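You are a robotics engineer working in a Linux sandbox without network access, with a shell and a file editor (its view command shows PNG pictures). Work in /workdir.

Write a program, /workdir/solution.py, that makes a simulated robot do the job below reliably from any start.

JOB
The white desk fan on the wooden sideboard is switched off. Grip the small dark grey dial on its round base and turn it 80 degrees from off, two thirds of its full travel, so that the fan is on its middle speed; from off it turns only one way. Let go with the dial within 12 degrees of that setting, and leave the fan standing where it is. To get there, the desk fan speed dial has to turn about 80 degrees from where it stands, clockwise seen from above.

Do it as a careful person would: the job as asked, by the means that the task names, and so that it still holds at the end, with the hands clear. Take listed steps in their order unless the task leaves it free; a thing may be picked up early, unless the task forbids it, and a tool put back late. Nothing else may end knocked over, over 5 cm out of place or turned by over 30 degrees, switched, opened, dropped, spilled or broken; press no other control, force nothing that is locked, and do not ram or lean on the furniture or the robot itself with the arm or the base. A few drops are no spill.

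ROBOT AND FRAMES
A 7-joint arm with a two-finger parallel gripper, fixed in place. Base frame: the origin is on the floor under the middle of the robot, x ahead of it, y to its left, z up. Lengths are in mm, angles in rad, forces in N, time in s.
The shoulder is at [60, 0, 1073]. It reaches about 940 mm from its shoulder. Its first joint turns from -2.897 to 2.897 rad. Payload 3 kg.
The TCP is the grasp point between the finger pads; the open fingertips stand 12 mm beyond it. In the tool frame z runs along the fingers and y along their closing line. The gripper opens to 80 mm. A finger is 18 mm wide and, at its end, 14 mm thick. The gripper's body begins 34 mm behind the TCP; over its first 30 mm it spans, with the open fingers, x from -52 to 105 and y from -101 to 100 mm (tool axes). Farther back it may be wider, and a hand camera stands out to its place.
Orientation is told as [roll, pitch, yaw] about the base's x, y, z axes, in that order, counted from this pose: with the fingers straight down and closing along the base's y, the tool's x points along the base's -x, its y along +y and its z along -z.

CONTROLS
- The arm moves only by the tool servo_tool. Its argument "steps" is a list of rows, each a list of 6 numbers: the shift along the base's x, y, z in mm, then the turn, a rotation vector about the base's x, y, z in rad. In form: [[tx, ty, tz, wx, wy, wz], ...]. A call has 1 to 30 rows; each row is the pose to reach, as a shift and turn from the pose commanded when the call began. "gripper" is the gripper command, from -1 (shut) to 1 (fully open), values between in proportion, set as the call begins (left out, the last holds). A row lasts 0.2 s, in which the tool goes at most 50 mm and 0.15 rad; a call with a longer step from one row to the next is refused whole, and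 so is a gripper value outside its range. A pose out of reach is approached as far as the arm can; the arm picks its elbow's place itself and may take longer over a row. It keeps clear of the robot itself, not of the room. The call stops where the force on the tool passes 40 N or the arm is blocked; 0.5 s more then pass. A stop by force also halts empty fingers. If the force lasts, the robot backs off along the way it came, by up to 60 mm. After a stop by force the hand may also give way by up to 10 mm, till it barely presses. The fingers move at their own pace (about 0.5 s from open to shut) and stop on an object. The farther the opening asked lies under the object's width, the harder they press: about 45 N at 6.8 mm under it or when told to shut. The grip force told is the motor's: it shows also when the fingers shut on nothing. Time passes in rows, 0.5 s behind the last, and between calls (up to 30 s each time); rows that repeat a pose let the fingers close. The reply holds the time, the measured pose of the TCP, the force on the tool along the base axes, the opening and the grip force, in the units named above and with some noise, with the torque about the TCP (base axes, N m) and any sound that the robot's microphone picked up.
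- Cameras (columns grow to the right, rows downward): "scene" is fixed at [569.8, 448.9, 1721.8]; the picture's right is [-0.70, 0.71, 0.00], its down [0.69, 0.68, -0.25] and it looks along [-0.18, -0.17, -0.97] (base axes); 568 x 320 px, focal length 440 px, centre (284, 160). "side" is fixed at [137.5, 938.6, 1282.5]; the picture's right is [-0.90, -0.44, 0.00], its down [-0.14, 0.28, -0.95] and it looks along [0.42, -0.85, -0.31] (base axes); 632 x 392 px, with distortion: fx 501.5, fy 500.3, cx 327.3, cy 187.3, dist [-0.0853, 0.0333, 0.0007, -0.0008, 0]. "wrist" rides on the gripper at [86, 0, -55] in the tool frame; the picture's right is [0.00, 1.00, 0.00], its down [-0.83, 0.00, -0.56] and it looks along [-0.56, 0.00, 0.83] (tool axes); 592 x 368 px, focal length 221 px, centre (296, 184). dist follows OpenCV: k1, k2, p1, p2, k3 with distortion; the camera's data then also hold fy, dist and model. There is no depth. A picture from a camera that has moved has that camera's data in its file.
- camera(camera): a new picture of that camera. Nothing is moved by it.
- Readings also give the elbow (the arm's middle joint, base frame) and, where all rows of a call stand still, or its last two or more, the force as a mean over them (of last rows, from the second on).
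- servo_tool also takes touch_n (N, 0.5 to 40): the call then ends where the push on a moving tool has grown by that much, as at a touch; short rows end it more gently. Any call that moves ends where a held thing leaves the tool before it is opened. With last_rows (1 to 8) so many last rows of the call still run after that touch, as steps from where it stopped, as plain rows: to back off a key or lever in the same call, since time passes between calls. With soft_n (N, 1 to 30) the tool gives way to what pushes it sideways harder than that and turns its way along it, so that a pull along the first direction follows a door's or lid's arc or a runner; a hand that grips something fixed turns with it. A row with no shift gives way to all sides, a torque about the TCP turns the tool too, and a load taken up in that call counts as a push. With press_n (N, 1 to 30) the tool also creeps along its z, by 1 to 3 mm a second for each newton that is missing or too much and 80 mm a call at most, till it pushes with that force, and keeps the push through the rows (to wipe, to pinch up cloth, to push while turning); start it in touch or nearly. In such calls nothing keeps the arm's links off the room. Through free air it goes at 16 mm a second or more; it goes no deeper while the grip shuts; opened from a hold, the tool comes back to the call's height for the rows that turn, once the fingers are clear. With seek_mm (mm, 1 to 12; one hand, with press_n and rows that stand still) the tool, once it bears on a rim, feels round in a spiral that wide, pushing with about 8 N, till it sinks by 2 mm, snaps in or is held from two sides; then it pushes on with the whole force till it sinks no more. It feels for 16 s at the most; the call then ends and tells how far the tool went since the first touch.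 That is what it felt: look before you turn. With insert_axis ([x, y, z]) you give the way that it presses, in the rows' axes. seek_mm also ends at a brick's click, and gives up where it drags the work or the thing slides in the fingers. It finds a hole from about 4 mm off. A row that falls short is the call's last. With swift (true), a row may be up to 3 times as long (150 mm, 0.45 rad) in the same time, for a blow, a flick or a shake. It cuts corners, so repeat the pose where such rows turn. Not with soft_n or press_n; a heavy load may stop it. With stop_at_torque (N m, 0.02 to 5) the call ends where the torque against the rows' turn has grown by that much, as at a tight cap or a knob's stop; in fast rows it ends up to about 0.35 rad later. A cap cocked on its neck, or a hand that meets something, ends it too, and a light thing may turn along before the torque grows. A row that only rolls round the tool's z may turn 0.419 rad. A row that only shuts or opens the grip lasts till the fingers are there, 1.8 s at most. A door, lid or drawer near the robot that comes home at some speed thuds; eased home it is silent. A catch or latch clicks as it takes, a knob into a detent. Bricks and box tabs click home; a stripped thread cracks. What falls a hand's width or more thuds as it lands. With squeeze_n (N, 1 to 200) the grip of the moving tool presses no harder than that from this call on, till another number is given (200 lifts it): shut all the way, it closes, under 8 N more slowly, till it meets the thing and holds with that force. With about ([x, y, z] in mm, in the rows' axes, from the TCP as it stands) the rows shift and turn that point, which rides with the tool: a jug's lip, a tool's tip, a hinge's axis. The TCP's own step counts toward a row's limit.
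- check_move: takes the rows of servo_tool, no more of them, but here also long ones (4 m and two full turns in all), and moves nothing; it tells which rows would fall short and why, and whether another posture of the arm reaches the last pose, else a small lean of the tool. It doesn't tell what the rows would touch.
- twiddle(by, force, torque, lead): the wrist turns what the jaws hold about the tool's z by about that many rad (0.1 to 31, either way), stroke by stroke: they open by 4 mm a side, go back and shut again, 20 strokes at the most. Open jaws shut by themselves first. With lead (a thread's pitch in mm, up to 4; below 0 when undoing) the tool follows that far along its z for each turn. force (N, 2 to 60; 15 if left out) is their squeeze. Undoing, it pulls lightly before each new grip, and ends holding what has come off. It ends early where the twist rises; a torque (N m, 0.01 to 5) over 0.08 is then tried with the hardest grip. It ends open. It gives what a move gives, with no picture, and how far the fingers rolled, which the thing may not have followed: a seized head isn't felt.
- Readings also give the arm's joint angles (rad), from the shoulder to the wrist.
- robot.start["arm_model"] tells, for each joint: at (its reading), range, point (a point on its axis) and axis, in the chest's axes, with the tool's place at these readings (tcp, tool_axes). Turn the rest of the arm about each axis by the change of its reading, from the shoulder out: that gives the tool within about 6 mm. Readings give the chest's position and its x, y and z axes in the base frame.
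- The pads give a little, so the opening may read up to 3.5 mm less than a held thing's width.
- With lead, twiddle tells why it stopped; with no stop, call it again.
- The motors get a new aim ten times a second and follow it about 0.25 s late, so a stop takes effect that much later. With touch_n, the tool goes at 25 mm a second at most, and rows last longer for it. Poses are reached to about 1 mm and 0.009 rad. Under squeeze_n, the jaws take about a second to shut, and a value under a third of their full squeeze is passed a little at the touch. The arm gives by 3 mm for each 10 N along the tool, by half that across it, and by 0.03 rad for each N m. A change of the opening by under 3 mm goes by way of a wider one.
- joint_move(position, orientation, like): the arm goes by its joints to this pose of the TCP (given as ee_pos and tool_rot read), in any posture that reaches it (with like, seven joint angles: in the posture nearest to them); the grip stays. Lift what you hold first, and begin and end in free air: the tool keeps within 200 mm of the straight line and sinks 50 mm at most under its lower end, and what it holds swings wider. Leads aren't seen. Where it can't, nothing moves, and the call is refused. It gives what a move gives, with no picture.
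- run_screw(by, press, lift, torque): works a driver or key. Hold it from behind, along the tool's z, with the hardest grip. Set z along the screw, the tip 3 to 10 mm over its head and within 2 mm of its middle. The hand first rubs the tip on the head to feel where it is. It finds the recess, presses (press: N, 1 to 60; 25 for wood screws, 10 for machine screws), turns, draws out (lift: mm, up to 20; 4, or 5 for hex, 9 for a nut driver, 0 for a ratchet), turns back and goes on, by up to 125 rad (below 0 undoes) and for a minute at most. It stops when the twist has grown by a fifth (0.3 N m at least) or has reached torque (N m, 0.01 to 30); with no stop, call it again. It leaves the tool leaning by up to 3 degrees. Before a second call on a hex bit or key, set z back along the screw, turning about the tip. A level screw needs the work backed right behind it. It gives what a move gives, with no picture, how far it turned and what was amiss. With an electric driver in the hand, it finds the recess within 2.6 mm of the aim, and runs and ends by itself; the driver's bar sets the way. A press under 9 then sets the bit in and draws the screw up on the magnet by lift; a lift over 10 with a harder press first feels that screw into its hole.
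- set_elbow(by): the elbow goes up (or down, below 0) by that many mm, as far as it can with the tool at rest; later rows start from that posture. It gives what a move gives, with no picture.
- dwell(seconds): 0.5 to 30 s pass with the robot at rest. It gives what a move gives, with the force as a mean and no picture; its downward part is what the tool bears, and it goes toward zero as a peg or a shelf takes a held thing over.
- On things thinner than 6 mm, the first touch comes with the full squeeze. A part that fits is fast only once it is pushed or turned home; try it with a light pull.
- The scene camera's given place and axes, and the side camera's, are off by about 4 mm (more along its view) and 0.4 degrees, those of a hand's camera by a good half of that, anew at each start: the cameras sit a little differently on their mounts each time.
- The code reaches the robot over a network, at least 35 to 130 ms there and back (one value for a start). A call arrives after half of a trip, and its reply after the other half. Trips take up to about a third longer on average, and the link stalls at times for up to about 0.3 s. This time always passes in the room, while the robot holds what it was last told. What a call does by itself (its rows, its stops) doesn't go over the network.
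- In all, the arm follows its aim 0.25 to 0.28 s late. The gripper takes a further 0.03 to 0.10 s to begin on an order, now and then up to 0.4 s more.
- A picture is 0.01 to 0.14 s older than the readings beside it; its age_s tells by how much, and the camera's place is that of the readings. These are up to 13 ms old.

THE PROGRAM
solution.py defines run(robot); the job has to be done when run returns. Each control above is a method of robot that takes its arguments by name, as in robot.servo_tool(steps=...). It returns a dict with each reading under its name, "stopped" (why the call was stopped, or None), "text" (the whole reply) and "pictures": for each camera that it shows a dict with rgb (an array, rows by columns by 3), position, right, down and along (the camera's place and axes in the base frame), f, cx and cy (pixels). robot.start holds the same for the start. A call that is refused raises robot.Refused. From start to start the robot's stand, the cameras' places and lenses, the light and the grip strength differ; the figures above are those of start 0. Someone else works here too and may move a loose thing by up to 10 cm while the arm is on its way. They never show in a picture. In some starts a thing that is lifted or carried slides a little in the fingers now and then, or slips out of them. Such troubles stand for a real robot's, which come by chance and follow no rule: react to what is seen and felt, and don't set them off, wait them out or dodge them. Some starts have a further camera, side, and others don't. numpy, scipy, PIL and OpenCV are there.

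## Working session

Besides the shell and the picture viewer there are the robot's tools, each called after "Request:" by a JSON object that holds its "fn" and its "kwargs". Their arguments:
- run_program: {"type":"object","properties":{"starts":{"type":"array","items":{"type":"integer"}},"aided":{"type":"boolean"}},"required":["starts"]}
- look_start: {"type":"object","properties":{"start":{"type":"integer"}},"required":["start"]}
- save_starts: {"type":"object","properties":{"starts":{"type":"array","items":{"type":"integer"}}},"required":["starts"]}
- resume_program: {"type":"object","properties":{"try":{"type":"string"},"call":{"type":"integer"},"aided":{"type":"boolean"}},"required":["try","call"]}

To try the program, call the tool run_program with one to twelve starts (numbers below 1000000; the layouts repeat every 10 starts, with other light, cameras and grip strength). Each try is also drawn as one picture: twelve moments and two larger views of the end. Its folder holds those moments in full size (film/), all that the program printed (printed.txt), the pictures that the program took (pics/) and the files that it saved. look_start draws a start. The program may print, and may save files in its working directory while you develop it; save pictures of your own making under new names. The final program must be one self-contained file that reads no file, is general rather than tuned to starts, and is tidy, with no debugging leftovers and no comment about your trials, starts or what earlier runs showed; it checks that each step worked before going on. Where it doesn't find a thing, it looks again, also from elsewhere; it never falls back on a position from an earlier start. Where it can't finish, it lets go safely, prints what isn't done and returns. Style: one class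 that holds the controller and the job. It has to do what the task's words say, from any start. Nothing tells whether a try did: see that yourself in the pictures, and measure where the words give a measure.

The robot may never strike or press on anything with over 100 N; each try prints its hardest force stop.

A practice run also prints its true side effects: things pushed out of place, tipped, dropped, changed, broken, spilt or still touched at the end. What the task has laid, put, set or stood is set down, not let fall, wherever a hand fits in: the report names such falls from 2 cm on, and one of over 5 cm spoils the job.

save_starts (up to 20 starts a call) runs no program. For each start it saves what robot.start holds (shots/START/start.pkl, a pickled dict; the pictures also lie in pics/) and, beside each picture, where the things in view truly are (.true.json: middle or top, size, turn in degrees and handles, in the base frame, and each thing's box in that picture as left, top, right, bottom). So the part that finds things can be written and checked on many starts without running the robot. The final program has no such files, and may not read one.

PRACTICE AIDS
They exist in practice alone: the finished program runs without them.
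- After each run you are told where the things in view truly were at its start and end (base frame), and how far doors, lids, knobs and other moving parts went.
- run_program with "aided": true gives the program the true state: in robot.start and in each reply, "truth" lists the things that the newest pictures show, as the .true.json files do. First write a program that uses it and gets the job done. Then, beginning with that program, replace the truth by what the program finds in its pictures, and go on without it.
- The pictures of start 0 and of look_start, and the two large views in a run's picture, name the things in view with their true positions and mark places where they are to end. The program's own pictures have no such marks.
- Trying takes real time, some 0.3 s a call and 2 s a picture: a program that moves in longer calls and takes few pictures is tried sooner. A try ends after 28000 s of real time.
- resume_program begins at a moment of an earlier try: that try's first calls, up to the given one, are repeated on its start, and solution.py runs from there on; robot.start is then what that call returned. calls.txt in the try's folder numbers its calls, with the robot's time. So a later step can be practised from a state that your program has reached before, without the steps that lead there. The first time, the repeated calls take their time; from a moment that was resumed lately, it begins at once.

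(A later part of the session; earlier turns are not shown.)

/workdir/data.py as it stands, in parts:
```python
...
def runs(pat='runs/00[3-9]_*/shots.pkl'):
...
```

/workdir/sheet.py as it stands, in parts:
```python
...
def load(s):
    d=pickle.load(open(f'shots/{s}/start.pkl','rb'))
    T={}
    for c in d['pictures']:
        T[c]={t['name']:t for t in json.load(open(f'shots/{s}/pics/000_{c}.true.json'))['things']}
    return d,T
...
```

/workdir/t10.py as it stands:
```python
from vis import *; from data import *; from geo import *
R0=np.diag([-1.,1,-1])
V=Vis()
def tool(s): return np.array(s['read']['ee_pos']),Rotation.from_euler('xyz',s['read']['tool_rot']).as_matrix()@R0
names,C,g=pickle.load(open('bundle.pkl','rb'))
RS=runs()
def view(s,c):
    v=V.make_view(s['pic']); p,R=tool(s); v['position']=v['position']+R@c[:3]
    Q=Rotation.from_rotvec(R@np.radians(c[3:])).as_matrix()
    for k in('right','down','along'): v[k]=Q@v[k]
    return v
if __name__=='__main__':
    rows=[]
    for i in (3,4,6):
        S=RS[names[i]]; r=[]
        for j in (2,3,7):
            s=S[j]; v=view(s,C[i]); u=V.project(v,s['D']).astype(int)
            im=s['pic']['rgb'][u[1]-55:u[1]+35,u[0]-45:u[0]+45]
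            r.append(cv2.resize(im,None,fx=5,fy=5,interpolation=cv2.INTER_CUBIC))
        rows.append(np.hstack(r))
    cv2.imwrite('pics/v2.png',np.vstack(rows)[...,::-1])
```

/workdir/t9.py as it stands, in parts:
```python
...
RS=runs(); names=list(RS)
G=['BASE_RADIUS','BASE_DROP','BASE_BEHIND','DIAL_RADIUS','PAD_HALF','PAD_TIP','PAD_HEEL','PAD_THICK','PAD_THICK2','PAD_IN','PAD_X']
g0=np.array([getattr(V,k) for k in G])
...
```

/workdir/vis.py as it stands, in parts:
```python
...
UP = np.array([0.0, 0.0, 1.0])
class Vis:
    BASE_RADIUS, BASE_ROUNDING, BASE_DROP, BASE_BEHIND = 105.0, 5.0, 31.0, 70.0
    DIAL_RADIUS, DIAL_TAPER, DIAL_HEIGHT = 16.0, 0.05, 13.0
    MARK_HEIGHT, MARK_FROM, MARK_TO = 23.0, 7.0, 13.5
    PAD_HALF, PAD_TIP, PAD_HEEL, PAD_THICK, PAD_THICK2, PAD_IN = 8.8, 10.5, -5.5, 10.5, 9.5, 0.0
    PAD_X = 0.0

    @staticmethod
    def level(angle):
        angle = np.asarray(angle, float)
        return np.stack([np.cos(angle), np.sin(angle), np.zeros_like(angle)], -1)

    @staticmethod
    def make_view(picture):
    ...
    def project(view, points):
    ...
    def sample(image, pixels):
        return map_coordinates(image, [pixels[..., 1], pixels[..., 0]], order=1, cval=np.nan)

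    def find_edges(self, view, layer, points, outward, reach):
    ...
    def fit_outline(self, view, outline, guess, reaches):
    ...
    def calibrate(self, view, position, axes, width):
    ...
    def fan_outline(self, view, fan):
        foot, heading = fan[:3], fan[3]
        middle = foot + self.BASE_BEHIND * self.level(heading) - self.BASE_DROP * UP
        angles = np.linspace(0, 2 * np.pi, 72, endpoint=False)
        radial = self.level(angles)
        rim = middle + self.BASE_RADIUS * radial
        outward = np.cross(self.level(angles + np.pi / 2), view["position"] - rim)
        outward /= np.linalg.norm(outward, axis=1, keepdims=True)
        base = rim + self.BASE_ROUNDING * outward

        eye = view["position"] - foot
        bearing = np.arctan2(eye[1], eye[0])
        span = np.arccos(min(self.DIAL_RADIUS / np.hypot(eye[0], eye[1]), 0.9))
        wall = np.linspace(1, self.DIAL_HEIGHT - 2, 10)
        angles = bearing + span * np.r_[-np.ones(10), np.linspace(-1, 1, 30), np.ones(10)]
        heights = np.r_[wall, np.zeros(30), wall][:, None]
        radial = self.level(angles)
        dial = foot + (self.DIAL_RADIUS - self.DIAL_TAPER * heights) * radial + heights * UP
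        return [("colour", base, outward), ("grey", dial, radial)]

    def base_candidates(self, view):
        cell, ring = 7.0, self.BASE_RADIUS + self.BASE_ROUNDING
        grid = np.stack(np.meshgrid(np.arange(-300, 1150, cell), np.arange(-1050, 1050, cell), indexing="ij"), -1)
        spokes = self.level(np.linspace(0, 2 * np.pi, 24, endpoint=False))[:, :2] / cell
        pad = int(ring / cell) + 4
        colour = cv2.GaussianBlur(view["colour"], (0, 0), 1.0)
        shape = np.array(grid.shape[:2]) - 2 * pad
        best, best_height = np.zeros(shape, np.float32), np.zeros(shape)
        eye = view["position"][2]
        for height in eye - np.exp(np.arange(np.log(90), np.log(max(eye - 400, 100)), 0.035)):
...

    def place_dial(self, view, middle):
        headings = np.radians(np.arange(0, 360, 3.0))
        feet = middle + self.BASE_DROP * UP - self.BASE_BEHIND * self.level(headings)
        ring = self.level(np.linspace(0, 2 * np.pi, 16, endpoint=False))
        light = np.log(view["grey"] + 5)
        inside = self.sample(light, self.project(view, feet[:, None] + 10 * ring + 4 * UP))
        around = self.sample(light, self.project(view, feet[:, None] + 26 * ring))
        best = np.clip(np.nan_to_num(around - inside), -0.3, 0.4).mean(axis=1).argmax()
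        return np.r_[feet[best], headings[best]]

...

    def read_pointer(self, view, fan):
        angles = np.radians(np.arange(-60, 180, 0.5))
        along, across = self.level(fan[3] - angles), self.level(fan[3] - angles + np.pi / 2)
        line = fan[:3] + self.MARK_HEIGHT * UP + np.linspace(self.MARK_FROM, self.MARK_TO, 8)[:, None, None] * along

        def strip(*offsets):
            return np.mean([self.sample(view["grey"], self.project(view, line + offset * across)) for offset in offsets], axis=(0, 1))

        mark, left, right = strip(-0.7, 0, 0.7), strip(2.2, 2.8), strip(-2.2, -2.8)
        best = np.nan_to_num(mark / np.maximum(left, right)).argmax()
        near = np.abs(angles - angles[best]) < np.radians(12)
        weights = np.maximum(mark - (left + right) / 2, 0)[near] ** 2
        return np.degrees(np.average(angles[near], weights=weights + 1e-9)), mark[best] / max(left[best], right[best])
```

View /workdir/pics/v2.png

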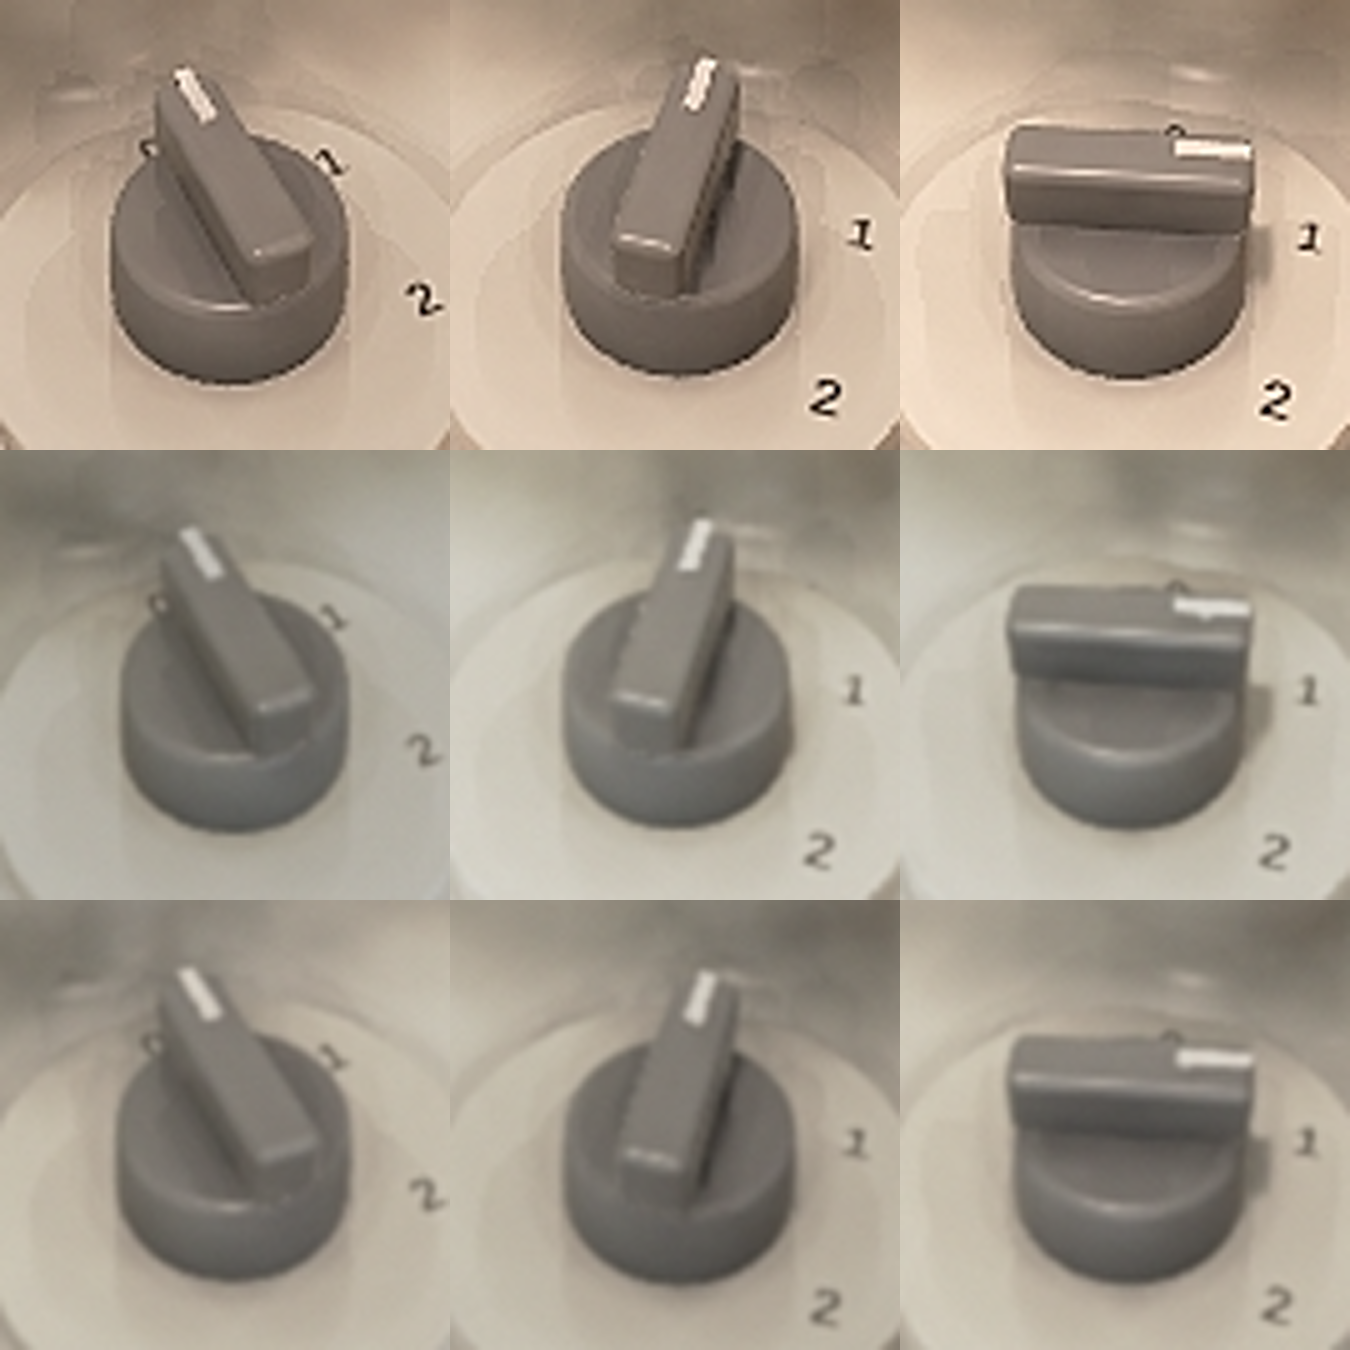

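```bash
cd /workdir && cat > t11.py <<'E'
from t10 import *
np.set_printoptions(suppress=True,precision=1,linewidth=200)
I=[(s,view(s,C[i])) for i,n in enumerate(names) for s in RS[n] if s['tag'] in('far','near')]
for h in (23,24,25,26,27,28):
  for a,b in ((6,12),(7,13.5)):
    V.MARK_HEIGHT=h;V.MARK_FROM=a;V.MARK_TO=b
    o=np.array([np.array(V.read_pointer(v,np.r_[s['D'],0]))-[s['now'],0] for s,v in I]).reshape(len(names),-1,2)
    print(h,a,b,np.median(o[...,0],0),o[...,0].std(0),np.round(o[...,1].mean(0),2).tolist())
# base support function
rows=[]
V.BASE_RADIUS,V.BASE_DROP,V.BASE_BEHIND=104.5,30.5,69
for i,n in enumerate(names):
  for s in RS[n]:
    if s['tag'] not in('stage','far','near'): continue
    v=view(s,C[i]); l,p,o=V.fan_outline(v,np.r_[s['D'],0])[0]
    px,nm,sn=V.find_edges(v,l,p,o,4)
    miss=((V.project(v,p)-px)*nm).sum(1)/np.linalg.norm(V.project(v,p+o)-V.project(v,p),axis=1)
    rad=V.level(np.linspace(0,2*np.pi,72,endpoint=False))
    phi=np.arctan2(o[:,2],(o*rad).sum(1))
    h=((p-o*miss[:,None]-(s['D']+[70,0,-36]))*o).sum(1)
    rows+=list(np.c_[phi,h][sn])
rows=np.array(rows)
for a in range(-80,80,8):
    m=(np.degrees(rows[:,0])>=a)&(np.degrees(rows[:,0])<a+8)
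    if m.sum()>10: print(a+4,m.sum(),np.percentile(rows[m,1]-110*np.cos(rows[m,0]),[20,50,80]))
E
time python3 t11.py 2>&1 | grep -v Warn
```

```text
23 6 12 [ -0.3   7.9  -5.4 -25.3] [22.4  1.4  1.3  2.2] [1.06, 1.24, 1.2, 1.3]
23 7 13.5 [ -0.3   7.6  -5.2 -23. ] [0.7 1.4 1.2 2. ] [1.13, 1.33, 1.3, 1.28]
24 6 12 [ -0.4   6.3  -4.5 -19.9] [0.8 1.5 1.3 2. ] [1.13, 1.31, 1.28, 1.35]
24 7 13.5 [ -0.4   5.9  -4.3 -18. ] [0.7 1.4 1.2 1.8] [1.22, 1.39, 1.37, 1.33]
25 6 12 [ -0.5   4.4  -3.5 -14.5] [0.7 1.5 1.3 2. ] [1.22, 1.37, 1.35, 1.39]
25 7 13.5 [ -0.4   4.3  -3.4 -13. ] [0.7 1.4 1.2 1.7] [1.3, 1.44, 1.43, 1.38]
26 6 12 [-0.5  2.5 -2.4 -9. ] [0.7 1.5 1.4 1.9] [1.31, 1.44, 1.42, 1.42]
26 7 13.5 [-0.5  2.4 -2.3 -8.1] [0.7 1.4 1.3 1.7] [1.37, 1.49, 1.49, 1.41]
27 6 12 [-0.6  0.5 -1.2 -3.6] [0.7 1.5 1.4 1.9] [1.39, 1.48, 1.49, 1.44]
27 7 13.5 [-0.4  0.6 -1.2 -3.3] [0.7 1.4 1.3 1.7] [1.43, 1.49, 1.53, 1.43]
28 6 12 [-0.4 -1.7  0.   2. ] [0.7 1.5 1.4 1.8] [1.44, 1.49, 1.53, 1.44]
28 7 13.5 [-0.3 -1.4 -0.2  1.7] [0.7 1.4 1.3 1.7] [1.43, 1.47, 1.53, 1.42]
-36 112 [-0.6 -0.4 -0.1]
-28 298 [-0.8 -0.3  0.1]
-20 435 [-0.9  0.1  0.6]
-12 371 [-1.4 -0.   0.5]
-4 243 [-1.7 -0.7  0.2]
4 272 [-1.2 -0.4  0.6]
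12 260 [-0.4  0.4  1.3]
20 263 [0.5 1.3 2.2]
28 314 [1.6 2.4 3.1]
36 372 [2.4 3.3 4. ]
44 470 [3.4 4.4 5. ]
52 812 [4.7 5.5 5.9]
60 507 [5.9 6.2 6.6]
real	0m6.196s
user	0m4.663s
sys	0m1.523s
```

```bash
cd /workdir && python3 - <<'E'
s=open('vis.py').read()
s=s.replace("BASE_RADIUS, BASE_ROUNDING, BASE_DROP, BASE_BEHIND = 105.0, 5.0, 31.0, 70.0","BASE_RADIUS, BASE_RIM, BASE_DROP, BASE_BEHIND = 110.0, 8.2, 36.0, 70.0\n    BASE_INSET=1.6")
s=s.replace("MARK_HEIGHT, MARK_FROM, MARK_TO = 23.0","MARK_HEIGHT, MARK_FROM, MARK_TO = 27.6")
s=s.replace("        base = rim + self.BASE_ROUNDING * outward\n","        shoulder = ((self.BASE_RIM * UP - self.BASE_INSET * radial) * outward).sum(axis=1, keepdims=True)\n        base = rim + np.maximum(shoulder, 0) * outward\n")
s=s.replace("cell, ring = 7.0, self.BASE_RADIUS + self.BASE_ROUNDING","cell, ring = 7.0, self.BASE_RADIUS")
open('vis.py','w').write(s)
s=open('t9.py').read()
s=s.replace("G=['BASE_RADIUS','BASE_DROP','BASE_BEHIND',","G=['BASE_RADIUS','BASE_RIM','BASE_INSET',")
open('t9.py','w').write(s)
E
time python3 t9.py 2>&1 | grep -v Warn | cut -c1-420
```

```text
  if A: print(part,tag,np.round(np.nanmedian(A,0),1).tolist())
5 {'BASE_RADIUS': 109.86, 'BASE_RIM': 9.09, 'BASE_INSET': 2.19, 'DIAL_RADIUS': 16.13, 'PAD_HALF': 8.66, 'PAD_TIP': 9.73, 'PAD_HEEL': -5.83, 'PAD_THICK': 10.42, 'PAD_THICK2': 9.33, 'PAD_IN': 0.81, 'PAD_X': -0.94}
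3 {'BASE_RADIUS': 109.93, 'BASE_RIM': 9.13, 'BASE_INSET': 2.41, 'DIAL_RADIUS': 16.17, 'PAD_HALF': 8.64, 'PAD_TIP': 9.76, 'PAD_HEEL': -5.84, 'PAD_THICK': 10.49, 'PAD_THICK2': 9.25, 'PAD_IN': 0.79, 'PAD_X': -0.99}
2 {'BASE_RADIUS': 109.91, 'BASE_RIM': 9.28, 'BASE_INSET': 2.59, 'DIAL_RADIUS': 16.16, 'PAD_HALF': 8.56, 'PAD_TIP': 9.83, 'PAD_HEEL': -5.84, 'PAD_THICK': 10.52, 'PAD_THICK2': 9.2, 'PAD_IN': 0.75, 'PAD_X': -1.03}
[[ 0.97  1.81 -3.   -0.03 -0.3   0.09  1.96  1.69 -3.21]
 [-1.47  3.57  0.63 -0.02 -0.48 -0.05 -0.75  3.73 -0.12]
 [-0.2   1.55 -1.3  -0.18  0.19 -0.19  1.36  2.02 -0.78]
 [-0.74  1.66  0.85 -0.02 -0.21 -0.03  0.33  1.71  0.79]
 [ 2.33  1.61 -0.78  0.11 -0.09  0.09  3.51  1.26 -0.8 ]
 [ 2.8   1.99  0.39 -0.26 -0.09  0.05  3.67  2.14  0.55]
 [ 2.5  -2.7   0.58 -0.15  0.07 -0.    3.46 -2.6   0.81]
 [-0.13 -1.01 -2.4   0.11 -0.03 -0.03  1.23 -1.06 -2.33]
 [ 2.79  0.29 -7.97 -0.24 -0.43 -0.08  3.63  0.64 -8.12]
 [ 0.96 -0.72 -1.87 -0.07 -0.35  0.01  2.12 -0.75 -2.51]
 [ 2.04 -0.11 -1.67 -0.01 -0.18 -0.02  2.96 -0.31 -2.02]
 [ 1.09 -3.28 -2.19 -0.19 -0.62 -0.06  1.88 -3.07 -3.15]
 [ 0.5  -0.11 -3.05  0.02 -0.32 -0.08  1.31 -0.02 -3.44]
 [-0.4   0.99  4.36  0.22  0.13  0.06  1.22  0.72  4.75]
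 [-4.37 -1.71  1.16  0.08 -0.35 -0.3  -3.62 -1.24  0.78]]
[ 0.58  0.26 -1.08 -0.04 -0.2  -0.04] [1.86 1.83 2.65 0.14 0.23 0.1 ]
0 stage [nan, nan, nan, 0.9, 0.7, 0.7, 0.7, 0.7, 1.0, 1.0, 1.0, 1.0, 1.0, 1.0, 0.9, 0.9, 0.7, 0.5, 0.7, 0.4, 0.5, 1.0, 1.0, 1.2, 1.0, 1.3, 1.0, 1.0, 0.7, 0.7, 0.3, 0.3, 0.0, 0.2, -0.0, 0.0, -0.2, 0.1, -0.0, 0.2, 0.0, 0.3, 0.3, 0.5, 0.5, 0.8, 0.6, 1.1, 1.0, 1.0, 0.8, 0.8, 0.5, 0.2, 0.2, 0.4, 0.5, 0.7, 0.7, 0.9, 0.7, 0.8, 0.7, 0.7, 0.7, 0.8, 0.6, 0.6, 0.5, 0.7, nan, nan]
0 far [nan, nan, nan, -0.2, -0.2, -0.0, -0.2, -0.2, -0.2, -0.0, -0.0, -0.0, 0.0, 0.0, 0.0, 0.0, 0.3, 0.2, 0.2, 0.1, 0.2, -0.0, 0.5, 1.0, 1.2, 1.5, 1.3, 1.4, 1.0, 1.0, 0.5, 0.7, 0.5, 0.5, 0.3, 0.5, 0.2, 0.5, 0.2, 0.5, 0.5, 0.7, 0.7, 1.0, 0.8, 1.0, 1.0, 1.5, 1.3, 1.0, 0.7, -0.1, 0.2, -0.1, 0.1, -0.0, 0.2, -0.0, 0.0, -0.5, -0.0, -0.0, -0.2, -0.2, -0.2, -0.2, -0.2, -0.2, -0.4, -0.2, nan, nan]
0 near [-0.7, -0.2, -0.2, 0.3, 0.3, 0.1, 0.0, 0.0, 0.0, 0.0, -0.0, -0.0, -0.0, -0.0, -0.2, -0.3, -0.3, -0.3, -0.3, -0.5, -0.6, -0.8, -1.0, -1.4, -1.6, -1.5, -1.2, -0.7, -0.3, 0.0, -0.5, -0.2, -0.7, -0.5, -1.2, -0.7, -1.0, -0.3, -0.7, -0.2, -0.5, -0.2, -0.4, -0.3, -1.4, -1.5, 0.7, 1.0, 0.5, 0.3, -0.5, -0.8, -0.4, -0.4, -0.1, -0.1, -0.0, -0.0, 0.2, 0.2, 0.0, 0.0, 0.0, 0.0, 0.0, 0.1, 0.0, 0.1, 0.0, 0.0, 0.0, 0.2]
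1 stage [0.2, 0.2, 0.2, 0.2, 0.0, 0.2, 0.2, 0.2, 0.2, 0.2, 0.3, 0.2, 0.2, 0.0, -0.0, -0.0, -0.0, -0.0, -0.0, -0.0, -0.1, -0.2, -0.2, -0.3, -0.3, -0.3, -0.2, -0.2, -0.2, -0.2, -0.2, -0.2, -0.0, -0.2, -0.0, -0.0, -0.2, 0.0, 0.0, 0.0, 0.0, 0.0, -0.0, -0.0, -0.0, -0.0, -0.0, -0.0, -0.0, 0.0]
1 far [0.2, 0.2, 0.2, 0.2, 0.2, 0.2, 0.2, 0.2, 0.2, 0.2, 0.2, 0.2, 0.2, 0.2, 0.2, 0.2, 0.2, 0.2, 0.2, 0.2, 0.2, 0.2, 0.2, 0.2, 0.2, 0.2, 0.2, 0.2, 0.2, 0.2, 0.2, 0.2, 0.3, 0.2, 0.2, 0.2, 0.0, 0.2, 0.2, 0.2, 0.2, 0.2, 0.2, 0.2, 0.0, 0.0, 0.2, 0.0, 0.0, 0.2]
1 near [-0.0, -0.0, -0.2, -0.2, -0.2, -0.2, -0.2, -0.0, -0.0, 0.2, -0.0, -0.0, -0.0, -0.0, -0.0, -0.0, -0.0, -0.0, -0.0, -0.0, -0.3, -0.1, -0.1, -0.0, -0.1, -0.1, -0.1, -0.1, -0.1, -0.0, -0.0, -0.0, 0.2, 0.0, 0.2, 0.2, -0.0, -0.0, -0.2, -0.2, -0.3, -0.3, -0.3, -0.3, -0.2, -0.1, -0.2, -0.0, -0.0, -0.0]
2 stage [0.2, 0.2, 0.2, 0.1, 0.1, -0.0, -0.1, -0.1, 0.2, 0.2, 0.0, 0.0, 0.0, 0.0, -0.0, 0.0, -0.0, -0.0, -0.0, -0.0, -0.0, 0.0, 0.0, 0.0, 0.0, 0.0, -0.1, -0.2, -0.1, -0.2, -0.2, -0.3, -0.2, -0.2, -0.0, -0.0, -0.0, -0.1, -0.0, -0.0, 0.4, 0.2, 0.2, 0.1, 0.1, -0.0, -0.2, -0.3, 0.2, -0.0, 0.0, 0.0, -0.0, -0.3, -0.2, -0.2, 0.0, 0.0, 0.0, 0.0, 0.0, 0.0, -0.0, -0.2, 0.2, 0.1, 0.1, -0.1, -0.1, -0.1, -0.2, -0.2, -0.0, -0.0, -
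2 far [-0.1, -0.1, -0.2, -0.3, -0.3, -0.3, -0.3, -0.3, -0.0, 0.0, -0.0, -0.0, -0.0, -0.2, -0.2, -0.2, -0.0, -0.0, -0.0, -0.0, -0.0, 0.0, 0.0, 0.0, 0.3, 0.3, 0.0, 0.0, 0.0, 0.1, -0.0, -0.0, 0.2, 0.2, 0.2, 0.0, 0.0, 0.0, 0.0, 0.0, 0.2, 0.2, 0.2, 0.2, 0.1, -0.0, -0.1, -0.1, 0.3, 0.3, 0.2, 0.2, 0.0, 0.0, -0.0, 0.1, 0.0, 0.0, 0.0, 0.0, -0.0, -0.0, -0.0, -0.0, 0.3, 0.3, 0.1, 0.1, -0.0, -0.1, -0.0, -0.4, -0.0, -0.0, -0.0, -
real	0m53.729s
user	0m59.523s
sys	0m1.815s
```

```bash
cd /workdir && python3 - <<'E'
s=open('vis.py').read()
s=s.replace("110.0, 8.2, 36.0, 70.0\n    BASE_INSET=1.6","110.0, 9.2, 36.0, 70.0\n    BASE_INSET=2.5")
s=s.replace("DIAL_HEIGHT = 16.0,","DIAL_HEIGHT = 16.15,")
s=s.replace("8.8, 10.5, -5.5, 10.5, 9.5, 0.0\n    PAD_X = 0.0","8.6, 9.8, -5.85, 10.5, 9.2, 0.75\n    PAD_X = -1.0")
a=s.index("    def place_dial"); b=s.index("    def read_pointer")
s=s[:a]+'''    def dial_candidates(self, view, middle):
        headings = np.radians(np.arange(0, 360, 3.0))
        feet = middle + self.BASE_DROP * UP - self.BASE_BEHIND * self.level(headings)
        ring = self.level(np.linspace(0, 2 * np.pi, 16, endpoint=False))
        light = np.log(view["grey"] + 5)
        inside = self.sample(light, self.project(view, feet[:, None] + 9 * ring + 4 * UP))
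        boss = self.project(view, feet[:, None] + 25 * ring)
        contrast = np.minimum(self.sample(light, boss) - inside, 0.3) - np.maximum(self.sample(view["colour"], boss) - 0.15, 0)
        score = np.sort(np.nan_to_num(contrast), axis=1)[:, 3:12].mean(axis=1)
        peaks = np.flatnonzero((score >= np.roll(score, 1)) & (score > np.roll(score, -1)) & (score > 0.05))
        for peak in peaks[np.argsort(-score[peaks])][:3]:
            self.ds=score[peak]
            yield np.r_[feet[peak], headings[peak]]

    def find_fan(self, view):
        self.tried = []
        behind = self.BASE_BEHIND * self.level(0) - self.BASE_DROP * UP
        for middle in self.base_candidates(view):
            base_only = lambda trial: self.fan_outline(view, np.r_[trial - behind, 0])[:1]
            middle, (share,) = self.fit_outline(view, base_only, middle, (10, 5, 3))
            if share < 0.35:
                self.tried.append((self.coarse, middle, share)); continue
            for fan in self.dial_candidates(view, middle):
                fan, shares = self.fit_outline(view, lambda trial: self.fan_outline(view, trial), fan, (5, 3, 2))
                self.tried.append((self.coarse, fan, shares, self.ds))
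                if shares[0] > 0.45 and shares[1] > 0.7:
                    return fan
        return None

'''+s[b:]
open('vis.py','w').write(s)
E
cat > t7.py <<'E'
from vis import *; from data import *; import time, collections
R0=np.diag([-1.,1,-1])
V=Vis()
def tool(s): return np.array(s['read']['ee_pos']),Rotation.from_euler('xyz',s['read']['tool_rot']).as_matrix()@R0
np.set_printoptions(suppress=True,precision=2,linewidth=200)
if __name__=='__main__':
  O=collections.defaultdict(list)
  for n,S in runs().items():
    s=S[1];p,R=tool(s)
    sh,q=V.calibrate(V.make_view(s['pic']),p,R,s['read']['width'])
    s=S[0];p,R=tool(s)
    sh0,q0=V.calibrate(V.make_view(s['pic']),p,R,s['read']['width'])
    print(n,sh,round(q,2),sh0-sh,round(q0,2))
    for j,s in enumerate(S):
        if s['tag']=='at': continue
        v=V.make_view(s['pic']); p,R=tool(s); v['position']=v['position']+R@sh
        f=V.find_fan(v)
        if f is None: print('   ',s['tag'],'NONE',V.tried[:2]); continue
        a,c=V.read_pointer(v,f)
        O[j,s['tag']].append(np.r_[f[:3]-s['D'],(np.degrees(f[3])+180)%360-180,len(V.tried),V.tried[-1][2],V.ds,a-s['now'],c])
  for k,o in O.items():
    o=np.array(o); print(k,len(o)); print('  mean',o.mean(0)); print('  min ',o.min(0)); print('  max ',o.max(0))
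E
cat > t12.py <<'E'
from vis import *; from sheet import load; import time
V=Vis(); np.set_printoptions(suppress=True,precision=2,linewidth=200)
for s in range(20):
    d,T=load(s); al={}
    for c in T: al.update(T[c])
    D=np.array([t for n,t in al.items() if 'dial' in n][0]['pivot'])
    for c in('wrist','side','scene'):
        t=time.time(); f=V.find_fan(V.make_view(d['pictures'][c]))
        if f is None: print(s,c,'NONE',[(round(float(x[0]),2),np.round(x[1][:3]-D).tolist(),np.round(x[2],2).tolist()) for x in V.tried[:2]],round(time.time()-t,1))
        else: print(s,c,np.round(f[:3]-D,0),round((np.degrees(f[3])+180)%360-180),len(V.tried),round(float(V.coarse),2),np.array(V.tried[-1][2]),round(time.time()-t,1))
E
(python3 t7.py > o7.txt 2>&1 &  python3 t12.py > o12.txt 2>&1; wait); cut -c1-250 o7.txt o12.txt
```

```text
003_start12 [ 0.68  1.69 -3.39] 1.0 [ 0.07  0.06 -0.19] 0.8
    near NONE [(np.float32(0.886445), array([513.87, 312.4 , 856.86,   0.11]), [np.float64(0.8611111111111112), np.float64(0.2)], np.float32(0.3)), (np.float32(0.886445), array([638.58, 363.42, 856.86,   3.8 ]), [np.float64(0.8611111111111112), np.fl
    held NONE [(np.float32(0.6824943), array([512.07, 304.61, 857.37,   0.22]), [np.float64(0.5972222222222222), np.float64(0.26)], np.float32(0.3)), (np.float32(0.6824943), array([510.2 , 322.21, 857.41,   6.25]), [np.float64(0.6111111111111112), np
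    held NONE [(np.float32(0.6731898), array([510.48, 312.26, 857.05,   0.11]), [np.float64(0.6111111111111112), np.float64(0.16)], np.float32(0.3)), (np.float32(0.6731898), array([510.1 , 322.49, 857.04,   6.25]), [np.float64(0.6111111111111112), np
    near NONE [(np.float32(0.8856104), array([513.32, 316.77, 856.81,   0.05]), [np.float64(0.8333333333333334), np.float64(0.32)], np.float32(0.3)), (np.float32(0.8856104), array([632.84, 369.92, 856.85,   3.92]), [np.float64(0.8194444444444444), np
003_start13 [-1.89  3.71 -0.24] 1.0 [-0.27 -0.3   0.83] 0.8
    held NONE [(np.float32(0.66657543), array([562.65, 404.48, 857.94,   0.23]), [np.float64(0.6111111111111112), np.float64(0.26)], np.float32(0.3)), (np.float32(0.66657543), array([560.97, 424.38, 857.95,   6.22]), [np.float64(0.625), np.float64(0.
    held NONE [(np.float32(0.66831994), array([560.9 , 413.87, 857.76,   0.09]), [np.float64(0.625), np.float64(0.2)], np.float32(0.3)), (np.float32(0.66831994), array([560.88, 424.41, 857.76,   6.22]), [np.float64(0.625), np.float64(0.32)], np.float
003_start5 [-0.09  2.02 -0.85] 1.0 [ 0.3   0.2  -0.37] 0.8
    held NONE [(np.float32(0.6673531), array([512.77, 298.12, 857.06,   0.33]), [np.float64(0.625), np.float64(0.14)], np.float32(0.3)), (np.float32(0.6673531), array([510.59, 324.2 , 856.6 ,   6.24]), [np.float64(0.5), np.float64(0.36)], np.float32(
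    held NONE [(np.float32(0.6670205), array([510.  , 310.09, 857.  ,   0.15]), [np.float64(0.625), np.float64(0.24)], np.float32(0.3)), (np.float32(0.6670205), array([509.17, 324.09, 856.98,   6.23]), [np.float64(0.625), np.float64(0.48)], np.float3
    near NONE [(np.float32(0.8702827), array([512.38, 316.7 , 855.93,   0.07]), [np.float64(0.8194444444444444), np.float64(0.32)], np.float32(0.3)), (np.float32(0.8702827), array([640.87, 359.56, 855.95,   3.72]), [np.float64(0.8194444444444444), np
004_start20 [-0.76  1.72  0.57] 1.0 [-0.32  0.02 -0.05] 0.98
    near NONE [(np.float32(0.8868233), array([563.81, 417.09, 856.64,   0.05]), [np.float64(0.8333333333333334), np.float64(0.34)], np.float32(0.3)), (np.float32(0.8868233), array([691.03, 461.01, 856.64,   3.75]), [np.float64(0.8333333333333334), np
004_start21 [ 2.07  1.28 -0.92] 1.0 [ 0.31  0.03 -0.03] 0.99
    near NONE [(np.float32(0.88934946), array([512.87, 366.43, 856.5 ,   0.05]), [np.float64(0.8194444444444444), np.float64(0.28)], np.float32(0.3)), (np.float32(0.88934946), array([632.09, 419.71, 856.5 ,   3.93]), [np.float64(0.8194444444444444), 
004_start22 [2.51 2.18 0.32] 1.0 [ 0.41  0.05 -0.17] 0.99
    near NONE [(np.float32(0.88834226), array([512.89, 316.91, 856.26,   0.06]), [np.float64(0.8472222222222222), np.float64(0.28)], np.float32(0.3)), (np.float32(0.88834226), array([638.1 , 363.99, 856.25,   3.8 ]), [np.float64(0.8472222222222222), 
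004_start23 [ 2.34 -2.55  0.6 ] 1.0 [0.53 0.07 0.09] 1.0
    near NONE [(np.float32(0.89387137), array([561.96, 416.75, 856.03,   0.06]), [np.float64(0.8611111111111112), np.float64(0.3)], np.float32(0.3)), (np.float32(0.89387137), array([682.7 , 468.72, 856.06,   3.9 ]), [np.float64(0.8611111111111112), n
004_start24 [-0.07 -1.04 -2.51] 1.0 [-0.46 -0.21  0.06] 0.98
    near NONE [(np.float32(0.88393503), array([512.52, 366.11, 856.29,   0.05]), [np.float64(0.8333333333333334), np.float64(0.3)], np.float32(0.3)), (np.float32(0.88393503), array([639.63, 410.25, 856.28,   3.76]), [np.float64(0.8333333333333334), n
004_start25 [ 2.21  0.61 -8.21] 0.96 [-1.1   1.15  0.56] 0.65
    near NONE [(np.float32(0.88646096), array([513.01, 317.42, 857.67,   0.06]), [np.float64(0.8194444444444444), np.float64(0.3)], np.float32(0.3)), (np.float32(0.88646096), array([632.42, 371.19, 857.66,   3.93]), [np.float64(0.8194444444444444), n
004_start26 [ 0.76 -0.75 -2.61] 1.0 [-0.37  0.12  0.33] 1.0
    near NONE [(np.float32(0.87967724), array([563.04, 416.73, 857.29,   0.06]), [np.float64(0.8333333333333334), np.float64(0.28)], np.float32(0.3)), (np.float32(0.87967724), array([689.5 , 461.94, 857.28,   3.77]), [np.float64(0.8333333333333334), 
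004_start27 [ 1.77 -0.27 -2.16] 1.0 [0.12 0.34 0.25] 1.0
    near NONE [(np.float32(0.8833166), array([512.53, 367.59, 856.92,   0.05]), [np.float64(0.8611111111111112), np.float64(0.22)], np.float32(0.3)), (np.float32(0.8833166), array([632.78, 419.58, 856.92,   3.91]), [np.float64(0.8611111111111112), np
    near NONE [(np.float32(0.8810331), array([512.55, 366.63, 856.74,   0.06]), [np.float64(0.8333333333333334), np.float64(0.36)], np.float32(0.3)), (np.float32(0.8810331), array([512.55, 373.81, 856.73,   6.24]), [np.float64(0.8333333333333334), np
004_start28 [ 0.55 -3.06 -3.34] 1.0 [0.01 0.29 0.25] 0.99
    near NONE [(np.float32(0.9025263), array([514.3 , 307.4 , 858.11,   0.18]), [np.float64(0.8333333333333334), np.float64(0.18)], np.float32(0.3)), (np.float32(0.9025263), array([644.58, 353.18, 858.15,   3.64]), [np.float64(0.8194444444444444), np
    near NONE [(np.float32(0.8818364), array([513.19, 312.31, 858.37,   0.13]), [np.float64(0.8333333333333334), np.float64(0.2)], np.float32(0.3)), (np.float32(0.8818364), array([633.64, 369.16, 858.34,   3.9 ]), [np.float64(0.8333333333333334), np.
    near NONE [(np.float32(0.89035046), array([512.7 , 317.25, 858.3 ,   0.05]), [np.float64(0.8055555555555556), np.float64(0.3)], np.float32(0.3)), (np.float32(0.89035046), array([634.27, 368.34, 858.29,   3.88]), [np.float64(0.8194444444444444), n
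004_start29 [ 0.23 -0.01 -3.58] 1.0 [ 0.11 -0.01  0.  ] 0.98
    near NONE [(np.float32(0.8803303), array([513.46, 362.08, 857.34,   0.12]), [np.float64(0.8611111111111112), np.float64(0.18)], np.float32(0.3)), (np.float32(0.8803303), array([633.87, 418.48, 857.33,   3.9 ]), [np.float64(0.8472222222222222), np
    near NONE [(np.float32(0.87974346), array([512.86, 367.01, 857.27,   0.06]), [np.float64(0.8194444444444444), np.float64(0.28)], np.float32(0.3)), (np.float32(0.87974346), array([634.07, 418.48, 857.26,   3.89]), [np.float64(0.8194444444444444), 
004_start4 [-0.2   0.75  4.53] 1.0 [-0.15 -0.19 -0.02] 1.0
    near NONE [(np.float32(0.8866899), array([512.74, 366.  , 856.26,   0.05]), [np.float64(0.8333333333333334), np.float64(0.3)], np.float32(0.3)), (np.float32(0.8866899), array([637.82, 412.61, 856.24,   3.8 ]), [np.float64(0.8472222222222222), np.
004_start8 [-4.69 -1.24  0.59] 1.0 [ 0.34 -0.43  0.31] 0.98
    near NONE [(np.float32(0.8980801), array([513.83, 308.83, 857.52,   0.14]), [np.float64(0.8333333333333334), np.float64(0.14)], np.float32(0.3)), (np.float32(0.8980801), array([644.97, 351.47, 857.52,   3.63]), [np.float64(0.8333333333333334), np
    near NONE [(np.float32(0.8745994), array([512.44, 316.92, 857.07,   0.05]), [np.float64(0.8194444444444444), np.float64(0.3)], np.float32(0.3)), (np.float32(0.8745994), array([633.27, 368.74, 857.04,   3.9 ]), [np.float64(0.8194444444444444), np.
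(0, 'stage') 15
  mean [ 2.34  0.09 -1.95  0.01  1.    0.88  1.    0.3  -0.37  1.3 ]
  min  [ 0.59 -1.02 -3.9  -0.41  1.    0.74  1.    0.26 -1.88  1.2 ]
  max  [3.81 1.03 0.61 0.39 1.   0.93 1.   0.3  1.63 1.44]
(1, 'far') 15
  mean [ 0.96  0.12  0.38 -0.03  1.    0.89  1.    0.3  -0.16  1.42]
  min  [ 0.29 -0.49 -0.9  -0.42  1.    0.83  1.    0.3  -1.4   1.34]
  max  [1.7  0.64 1.93 0.37 1.   0.93 1.   0.3  1.09 1.54]
(2, 'near') 13
  mean [-0.64  0.22  0.75 -0.79  1.08  0.84  1.    0.3  -1.87  1.48]
  min  [-1.22 -0.26  0.15 -1.09  1.    0.82  1.    0.3  -2.5   1.38]
  max  [ 0.04  0.61  1.62 -0.2   2.    0.86  1.    0.3  -0.73  1.62]
(3, 'near') 11
  mean [-0.25  0.11  0.65  0.48  2.18  0.85  1.    0.3   0.74  1.53]
  min  [-0.8  -0.46 -0.1  -0.05  1.    0.85  1.    0.3  -0.36  1.46]
  max  [ 0.51  0.75  1.62  0.92 10.    0.86  1.    0.3   2.01  1.61]
(9, 'near') 1
  mean [-0.17 -0.15  1.63  0.58  8.    0.82  0.98  0.3   4.48  1.49]
  min  [-0.17 -0.15  1.63  0.58  8.    0.82  0.98  0.3   4.48  1.49]
  max  [-0.17 -0.15  1.63  0.58  8.    0.82  0.98  0.3   4.48  1.49]
0 wrist [ 8. -1. -7.] 0 1 0.92 [0.94 1.  ] 0.6
0 side [ 13. -10. -10.] -3 1 0.96 [0.94 1.  ] 0.7
0 scene [ 147. -219. -683.] -148 4 0.44 [0.47 0.78] 1.2
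1 wrist [ 3.  8. -7.] 3 1 0.95 [0.94 1.  ] 0.7
1 side [23. -3. -7.] -1 1 0.89 [0.81 1.  ] 0.9
1 scene NONE [(0.51, [140.0, 12.0, 4.0], 0.18), (0.45, [182.0, 60.0, -164.0], 0.15)] 1.4
2 wrist [ 5.  3. -8.] 0 1 0.91 [0.93 1.  ] 0.8
2 side [ -0. -14.  -6.] -5 1 0.9 [0.92 1.  ] 0.9
2 scene NONE [(0.74, [70.0, 88.0, -45.0], [0.71, 0.4]), (0.74, [-6.0, 14.0, -42.0], [0.72, 0.32])] 1.6
3 wrist [  5.  10. -11.] 3 1 0.89 [0.88 1.  ] 0.6
3 side [ 12. -10.  -5.] -3 1 0.92 [0.85 1.  ] 0.7
3 scene NONE [(0.64, [-4.0, 3.0, -48.0], [0.57, 0.7]), (0.64, [25.0, 60.0, -46.0], [0.6, 0.66])] 1.1
4 wrist [4. 1. 1.] -1 1 0.83 [0.79 0.8 ] 0.7
4 side [  9. -11.  -9.] -4 1 0.92 [0.93 1.  ] 0.9
4 scene NONE [(0.48, [-185.0, -167.0, 74.0], [0.36, 0.36]), (0.48, [-194.0, -149.0, 87.0], [0.28, 0.46])] 1.7
5 wrist [ 4. -2. -0.] -1 1 0.8 [0.76 1.  ] 0.7
5 side NONE [(0.66, [-5.0, 44.0, -16.0], [0.32, 1.0]), (0.66, [-4.0, 77.0, -15.0], [0.36, 0.66])] 1.6
5 scene NONE [(0.54, [26.0, 56.0, -29.0], [0.46, 0.36]), (0.54, [90.0, -66.0, -31.0], [0.44, 0.28])] 1.3
6 wrist [ 6.  1. -6.] 1 1 0.89 [0.88 1.  ] 0.8
6 side [20. -5. -9.] -1 1 0.91 [0.82 1.  ] 0.9
6 scene NONE [(0.49, [-208.0, -147.0, 71.0], [0.5, 0.36]), (0.49, [-208.0, -155.0, 67.0], [0.43, 0.36])] 1.8
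7 wrist [ 17.   1. -10.] 0 1 0.89 [0.92 1.  ] 0.7
7 side [ 7. -8. -8.] -4 1 0.91 [0.86 1.  ] 0.9
7 scene NONE [(0.47, [-0.0, 4.0, -30.0], [0.43, 0.4]), (0.47, [32.0, 66.0, -27.0], [0.42, 0.86])] 1.2
8 wrist [-1.  6. -8.] 2 1 0.88 [0.89 1.  ] 0.7
8 side [12. -7. -9.] -2 1 0.96 [0.89 1.  ] 0.9
8 scene NONE [(0.47, [10.0, -5.0, 62.0], [0.24, 0.92]), (0.47, [5.0, -6.0, -26.0], [0.38, 0.68])] 2.0
9 wrist [ 1.  4. -4.] 1 1 0.79 [0.82 1.  ] 0.6
9 side [ 14.  -9. -10.] -2 1 0.92 [0.92 1.  ] 0.9
9 scene NONE [(0.75, [121.0, 70.0, -32.0], [0.75, 0.4]), (0.75, [8.0, 22.0, -33.0], [0.75, 0.4])] 1.7
10 wrist [ 8. -0. -5.] 0 1 0.92 [0.93 1.  ] 0.6
10 side [  9. -10.  -7.] -3 1 0.95 [0.86 1.  ] 0.7
10 scene NONE [(0.63, [280.0, 197.0, -401.0], 0.35), (0.62, [7.0, 3.0, -16.0], [0.64, 0.52])] 1.2
11 wrist [ 5. -1. -4.] -2 1 0.68 [0.62 1.  ] 0.8
11 side [ 10. -18. -10.] -4 1 0.86 [0.85 1.  ] 0.8
11 scene NONE [(0.46, [-266.0, -154.0, 92.0], [0.38, 0.4]), (0.46, [-171.0, -195.0, 106.0], [0.32, 0.64])] 1.0
12 wrist [ 5. 10. -9.] 3 1 0.92 [0.94 1.  ] 0.7
12 side NONE [(0.56, [-1.0, -19.0, -19.0], [0.42, 1.0]), (0.56, [-1.0, -1.0, -15.0], [0.54, 0.18])] 2.3
12 scene NONE [(0.46, [4.0, 0.0, -31.0], [0.47, 0.26]), (0.46, [4.0, 0.0, -30.0], [0.46, 0.26])] 1.3
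13 wrist [ 2. -1. -4.] 1 1 0.84 [0.85 1.  ] 0.7
13 side [  4.  26. -13.] 8 6 0.71 [0.46 1.  ] 1.7
13 scene NONE [(0.68, [2.0, 8.0, -32.0], [0.56, 0.58]), (0.68, [28.0, 65.0, -36.0], [0.56, 0.38])] 1.3
14 wrist [ 2. 13. -9.] 3 1 0.87 [0.88 0.82] 0.7
14 side [ 11. -10. -11.] -2 1 0.93 [0.85 1.  ] 1.0
14 scene NONE [(0.46, [15.0, -731.0, -205.0], 0.29), (0.45, [15.0, -731.0, -205.0], 0.29)] 1.5
15 wrist [ 7. -2. -8.] -1 1 0.87 [0.83 1.  ] 0.6
15 side [  9. -17.  -9.] -4 1 0.96 [0.93 1.  ] 0.7
15 scene NONE [(0.48, [-176.0, -150.0, 83.0], [0.38, 0.3]), (0.48, [-195.0, -106.0, 83.0], [0.36, 0.32])] 1.7
16 wrist [  4.   9. -10.] 4 2 0.96 [0.94 0.9 ] 0.8
16 side [ 19.  -3. -10.] 0 2 0.92 [0.9 1. ] 0.9
16 scene NONE [(0.66, [-2.0, -9.0, -48.0], [0.54, 0.68]), (0.66, [28.0, 49.0, -48.0], [0.54, 0.52])] 1.1
17 wrist [ 3.  0. -5.] -1 1 0.93 [0.92 1.  ] 0.6
17 side [ 15. -20. -11.] -4 3 0.83 [0.88 1.  ] 1.0
17 scene NONE [(0.62, [265.0, -203.0, -349.0], 0.35), (0.6, [99.0, -554.0, -507.0], [0.38, 0.44])] 1.5
18 wrist NONE [(0.74, [0.0, 2.0, -5.0], [0.71, 0.62]), (0.74, [105.0, 65.0, -7.0], [0.69, 0.44])] 1.3
18 side [ 18. -14. -13.] -3 1 0.89 [0.92 1.  ] 0.9
18 scene [  1.  -3. -43.] -1 1 0.59 [0.47 0.82] 0.8
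19 wrist [ 9. -4. -6.] -1 1 0.95 [0.93 1.  ] 0.6
19 side [  2.  21. -13.] 7 1 0.67 [0.49 0.98] 0.7
19 scene NONE [(0.44, [-186.0, -171.0, 70.0], [0.44, 0.3]), (0.44, [-198.0, -137.0, 71.0], [0.43, 0.26])] 1.4
```

```bash
cd /workdir && python3 - <<'E'
s=open('vis.py').read()
s=s.replace("np.arange(0, 360, 3.0))\n        feet","np.arange(0, 360, 2.0))\n        feet")
s=s.replace("score = np.sort(np.nan_to_num(contrast), axis=1)[:, 3:12].mean(axis=1)","score = gaussian_filter1d(np.sort(np.nan_to_num(contrast), axis=1)[:, 3:12].mean(axis=1), 3, mode=\"wrap\")")
s=s.replace("shares[0] > 0.45 and shares[1] > 0.7","shares[0] > 0.55 and shares[1] > 0.75")
open('vis.py','w').write(s)
s=open('t7.py').read()
s=s.replace("s['tag']=='at'","s['tag'] in('at','held')").replace("V.tried[:2]","[(np.round(x[1][:3]-s['D']).tolist(),np.round(x[2],2).tolist()) for x in V.tried[:2]]").replace("    print(n,sh","    if q<0.9: print(n,sh")
s=s.replace("O[j,s['tag']]","O[min(j,4),s['tag']]")
open('t7.py','w').write(s)
s=open('t12.py').read()
s=s.replace("('wrist','side','scene')","('wrist','side')")
open('t12.py','w').write(s)
E
(python3 t7.py > o7.txt 2>&1 &  python3 t12.py > o12.txt 2>&1; wait); cut -c1-200 o7.txt o12.txt
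```

```text
(0, 'stage') 15
  mean [ 2.36  0.08 -1.97  0.01  1.    0.88  1.    0.24 -0.39  1.3 ]
  min  [ 0.64 -1.05 -3.91 -0.39  1.    0.74  1.    0.2  -1.85  1.2 ]
  max  [3.82 1.04 0.55 0.37 1.   0.93 1.   0.25 1.63 1.44]
(1, 'far') 15
  mean [ 0.96  0.12  0.37 -0.03  1.07  0.89  1.    0.24 -0.18  1.42]
  min  [ 0.3  -0.49 -0.91 -0.42  1.    0.83  1.    0.24 -1.4   1.34]
  max  [1.71 0.64 1.93 0.39 2.   0.93 1.   0.25 1.08 1.54]
(2, 'near') 15
  mean [-0.59  0.2   0.89 -0.79  1.    0.83  1.    0.26 -1.95  1.48]
  min  [-1.22 -0.29  0.17 -1.12  1.    0.76  1.    0.25 -2.76  1.38]
  max  [ 0.02  0.61  2.04 -0.21  1.    0.86  1.    0.27 -0.74  1.62]
(3, 'near') 15
  mean [-0.27  0.09  0.84  0.51  1.    0.85  1.    0.26  0.78  1.53]
  min  [-0.79 -0.48 -0.06 -0.05  1.    0.79  1.    0.25 -0.36  1.46]
  max  [0.51 0.75 2.17 1.01 1.   0.86 1.   0.27 2.39 1.61]
(4, 'near') 15
  mean [-0.34  0.01  0.85  0.55  1.    0.82  0.96  0.27  2.69  1.43]
  min  [-0.88 -0.49 -0.06 -0.03  1.    0.75  0.9   0.27 -0.    1.3 ]
  max  [0.45 0.54 2.26 1.11 1.   0.85 1.   0.28 6.6  1.53]
0 wrist [ 8. -1. -7.] 0 1 0.92 [0.94 1.  ] 0.6
0 side [ 13. -10. -10.] -3 1 0.96 [0.94 1.  ] 0.7
1 wrist [ 3.  8. -7.] 3 1 0.95 [0.94 1.  ] 0.4
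1 side [24. -4. -7.] -1 1 0.89 [0.76 1.  ] 1.1
2 wrist [ 5.  3. -8.] 0 1 0.91 [0.93 1.  ] 0.8
2 side [ -0. -14.  -6.] -5 1 0.9 [0.92 1.  ] 0.9
3 wrist [  5.  10. -11.] 3 1 0.89 [0.88 1.  ] 0.5
3 side [ 12. -10.  -5.] -3 1 0.92 [0.88 1.  ] 0.9
4 wrist [4. 1. 1.] -1 1 0.83 [0.79 0.8 ] 0.5
4 side [  9. -12.  -9.] -4 1 0.92 [0.93 1.  ] 0.9
5 wrist [ 4. -2. -0.] -1 2 0.8 [0.76 1.  ] 0.8
5 side NONE [(0.66, [-5.0, 46.0, -17.0], [0.31, 1.0]), (0.66, [-4.0, 78.0, -16.0], [0.35, 0.68])] 1.8
6 wrist [ 6.  1. -7.] 1 1 0.89 [0.88 1.  ] 0.7
6 side [21. -5. -9.] -1 1 0.91 [0.82 1.  ] 0.9
7 wrist [ 17.   1. -10.] 0 1 0.89 [0.92 1.  ] 0.6
7 side [ 8. -8. -9.] -4 1 0.91 [0.88 1.  ] 0.8
8 wrist [-1.  6. -8.] 2 1 0.88 [0.89 1.  ] 0.6
8 side [12. -7. -9.] -2 1 0.96 [0.89 1.  ] 1.1
9 wrist [ 1.  4. -4.] 1 1 0.79 [0.82 1.  ] 0.8
9 side [ 14.  -9. -10.] -2 1 0.92 [0.92 1.  ] 0.9
10 wrist [ 8. -0. -5.] 0 1 0.92 [0.92 1.  ] 0.6
10 side [  9. -10.  -7.] -3 1 0.95 [0.83 1.  ] 0.7
11 wrist NONE [(0.68, [4.0, -53.0, 12.0], [0.5, 0.38]), (0.68, [87.0, -73.0, -4.0], [0.65, 0.36])] 1.7
11 side [ 10. -19. -10.] -4 1 0.86 [0.85 1.  ] 1.0
12 wrist [ 5. 11. -9.] 3 1 0.92 [0.94 1.  ] 0.5
12 side NONE [(0.56, [-1.0, -19.0, -19.0], [0.42, 1.0]), (0.53, [-1.0, -19.0, -19.0], [0.42, 1.0])] 2.1
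13 wrist [ 2. -1. -4.] 1 1 0.84 [0.85 1.  ] 0.7
13 side NONE [(0.75, [4.0, 30.0, -14.0], [0.43, 1.0]), (0.75, [4.0, 47.0, -10.0], [0.58, 0.6])] 2.2
14 wrist [ 2. 13. -9.] 3 1 0.87 [0.88 0.82] 0.5
14 side [ 11. -10. -11.] -2 1 0.93 [0.85 1.  ] 1.0
15 wrist [ 7. -2. -8.] -1 1 0.87 [0.83 1.  ] 0.7
15 side [  9. -17.  -9.] -4 1 0.96 [0.93 1.  ] 0.6
16 wrist [  4.   9. -10.] 4 1 0.96 [0.94 0.9 ] 0.4
16 side [ 19.  -3. -10.] 0 2 0.92 [0.9 1. ] 0.8
17 wrist [ 3.  0. -5.] -1 1 0.93 [0.92 1.  ] 0.6
17 side [ 15. -20. -11.] -4 2 0.83 [0.88 1.  ] 0.8
18 wrist NONE [(0.74, [0.0, 2.0, -5.0], [0.71, 0.62]), (0.55, [0.0, 2.0, -5.0], [0.71, 0.62])] 1.2
18 side [ 18. -14. -13.] -3 2 0.89 [0.92 1.  ] 1.2
19 wrist [ 9. -4. -6.] -1 1 0.95 [0.93 1.  ] 0.8
19 side NONE [(0.67, [2.0, 21.0, -14.0], [0.49, 0.98]), (0.67, [3.0, 42.0, -11.0], [0.58, 0.58])] 1.4
```

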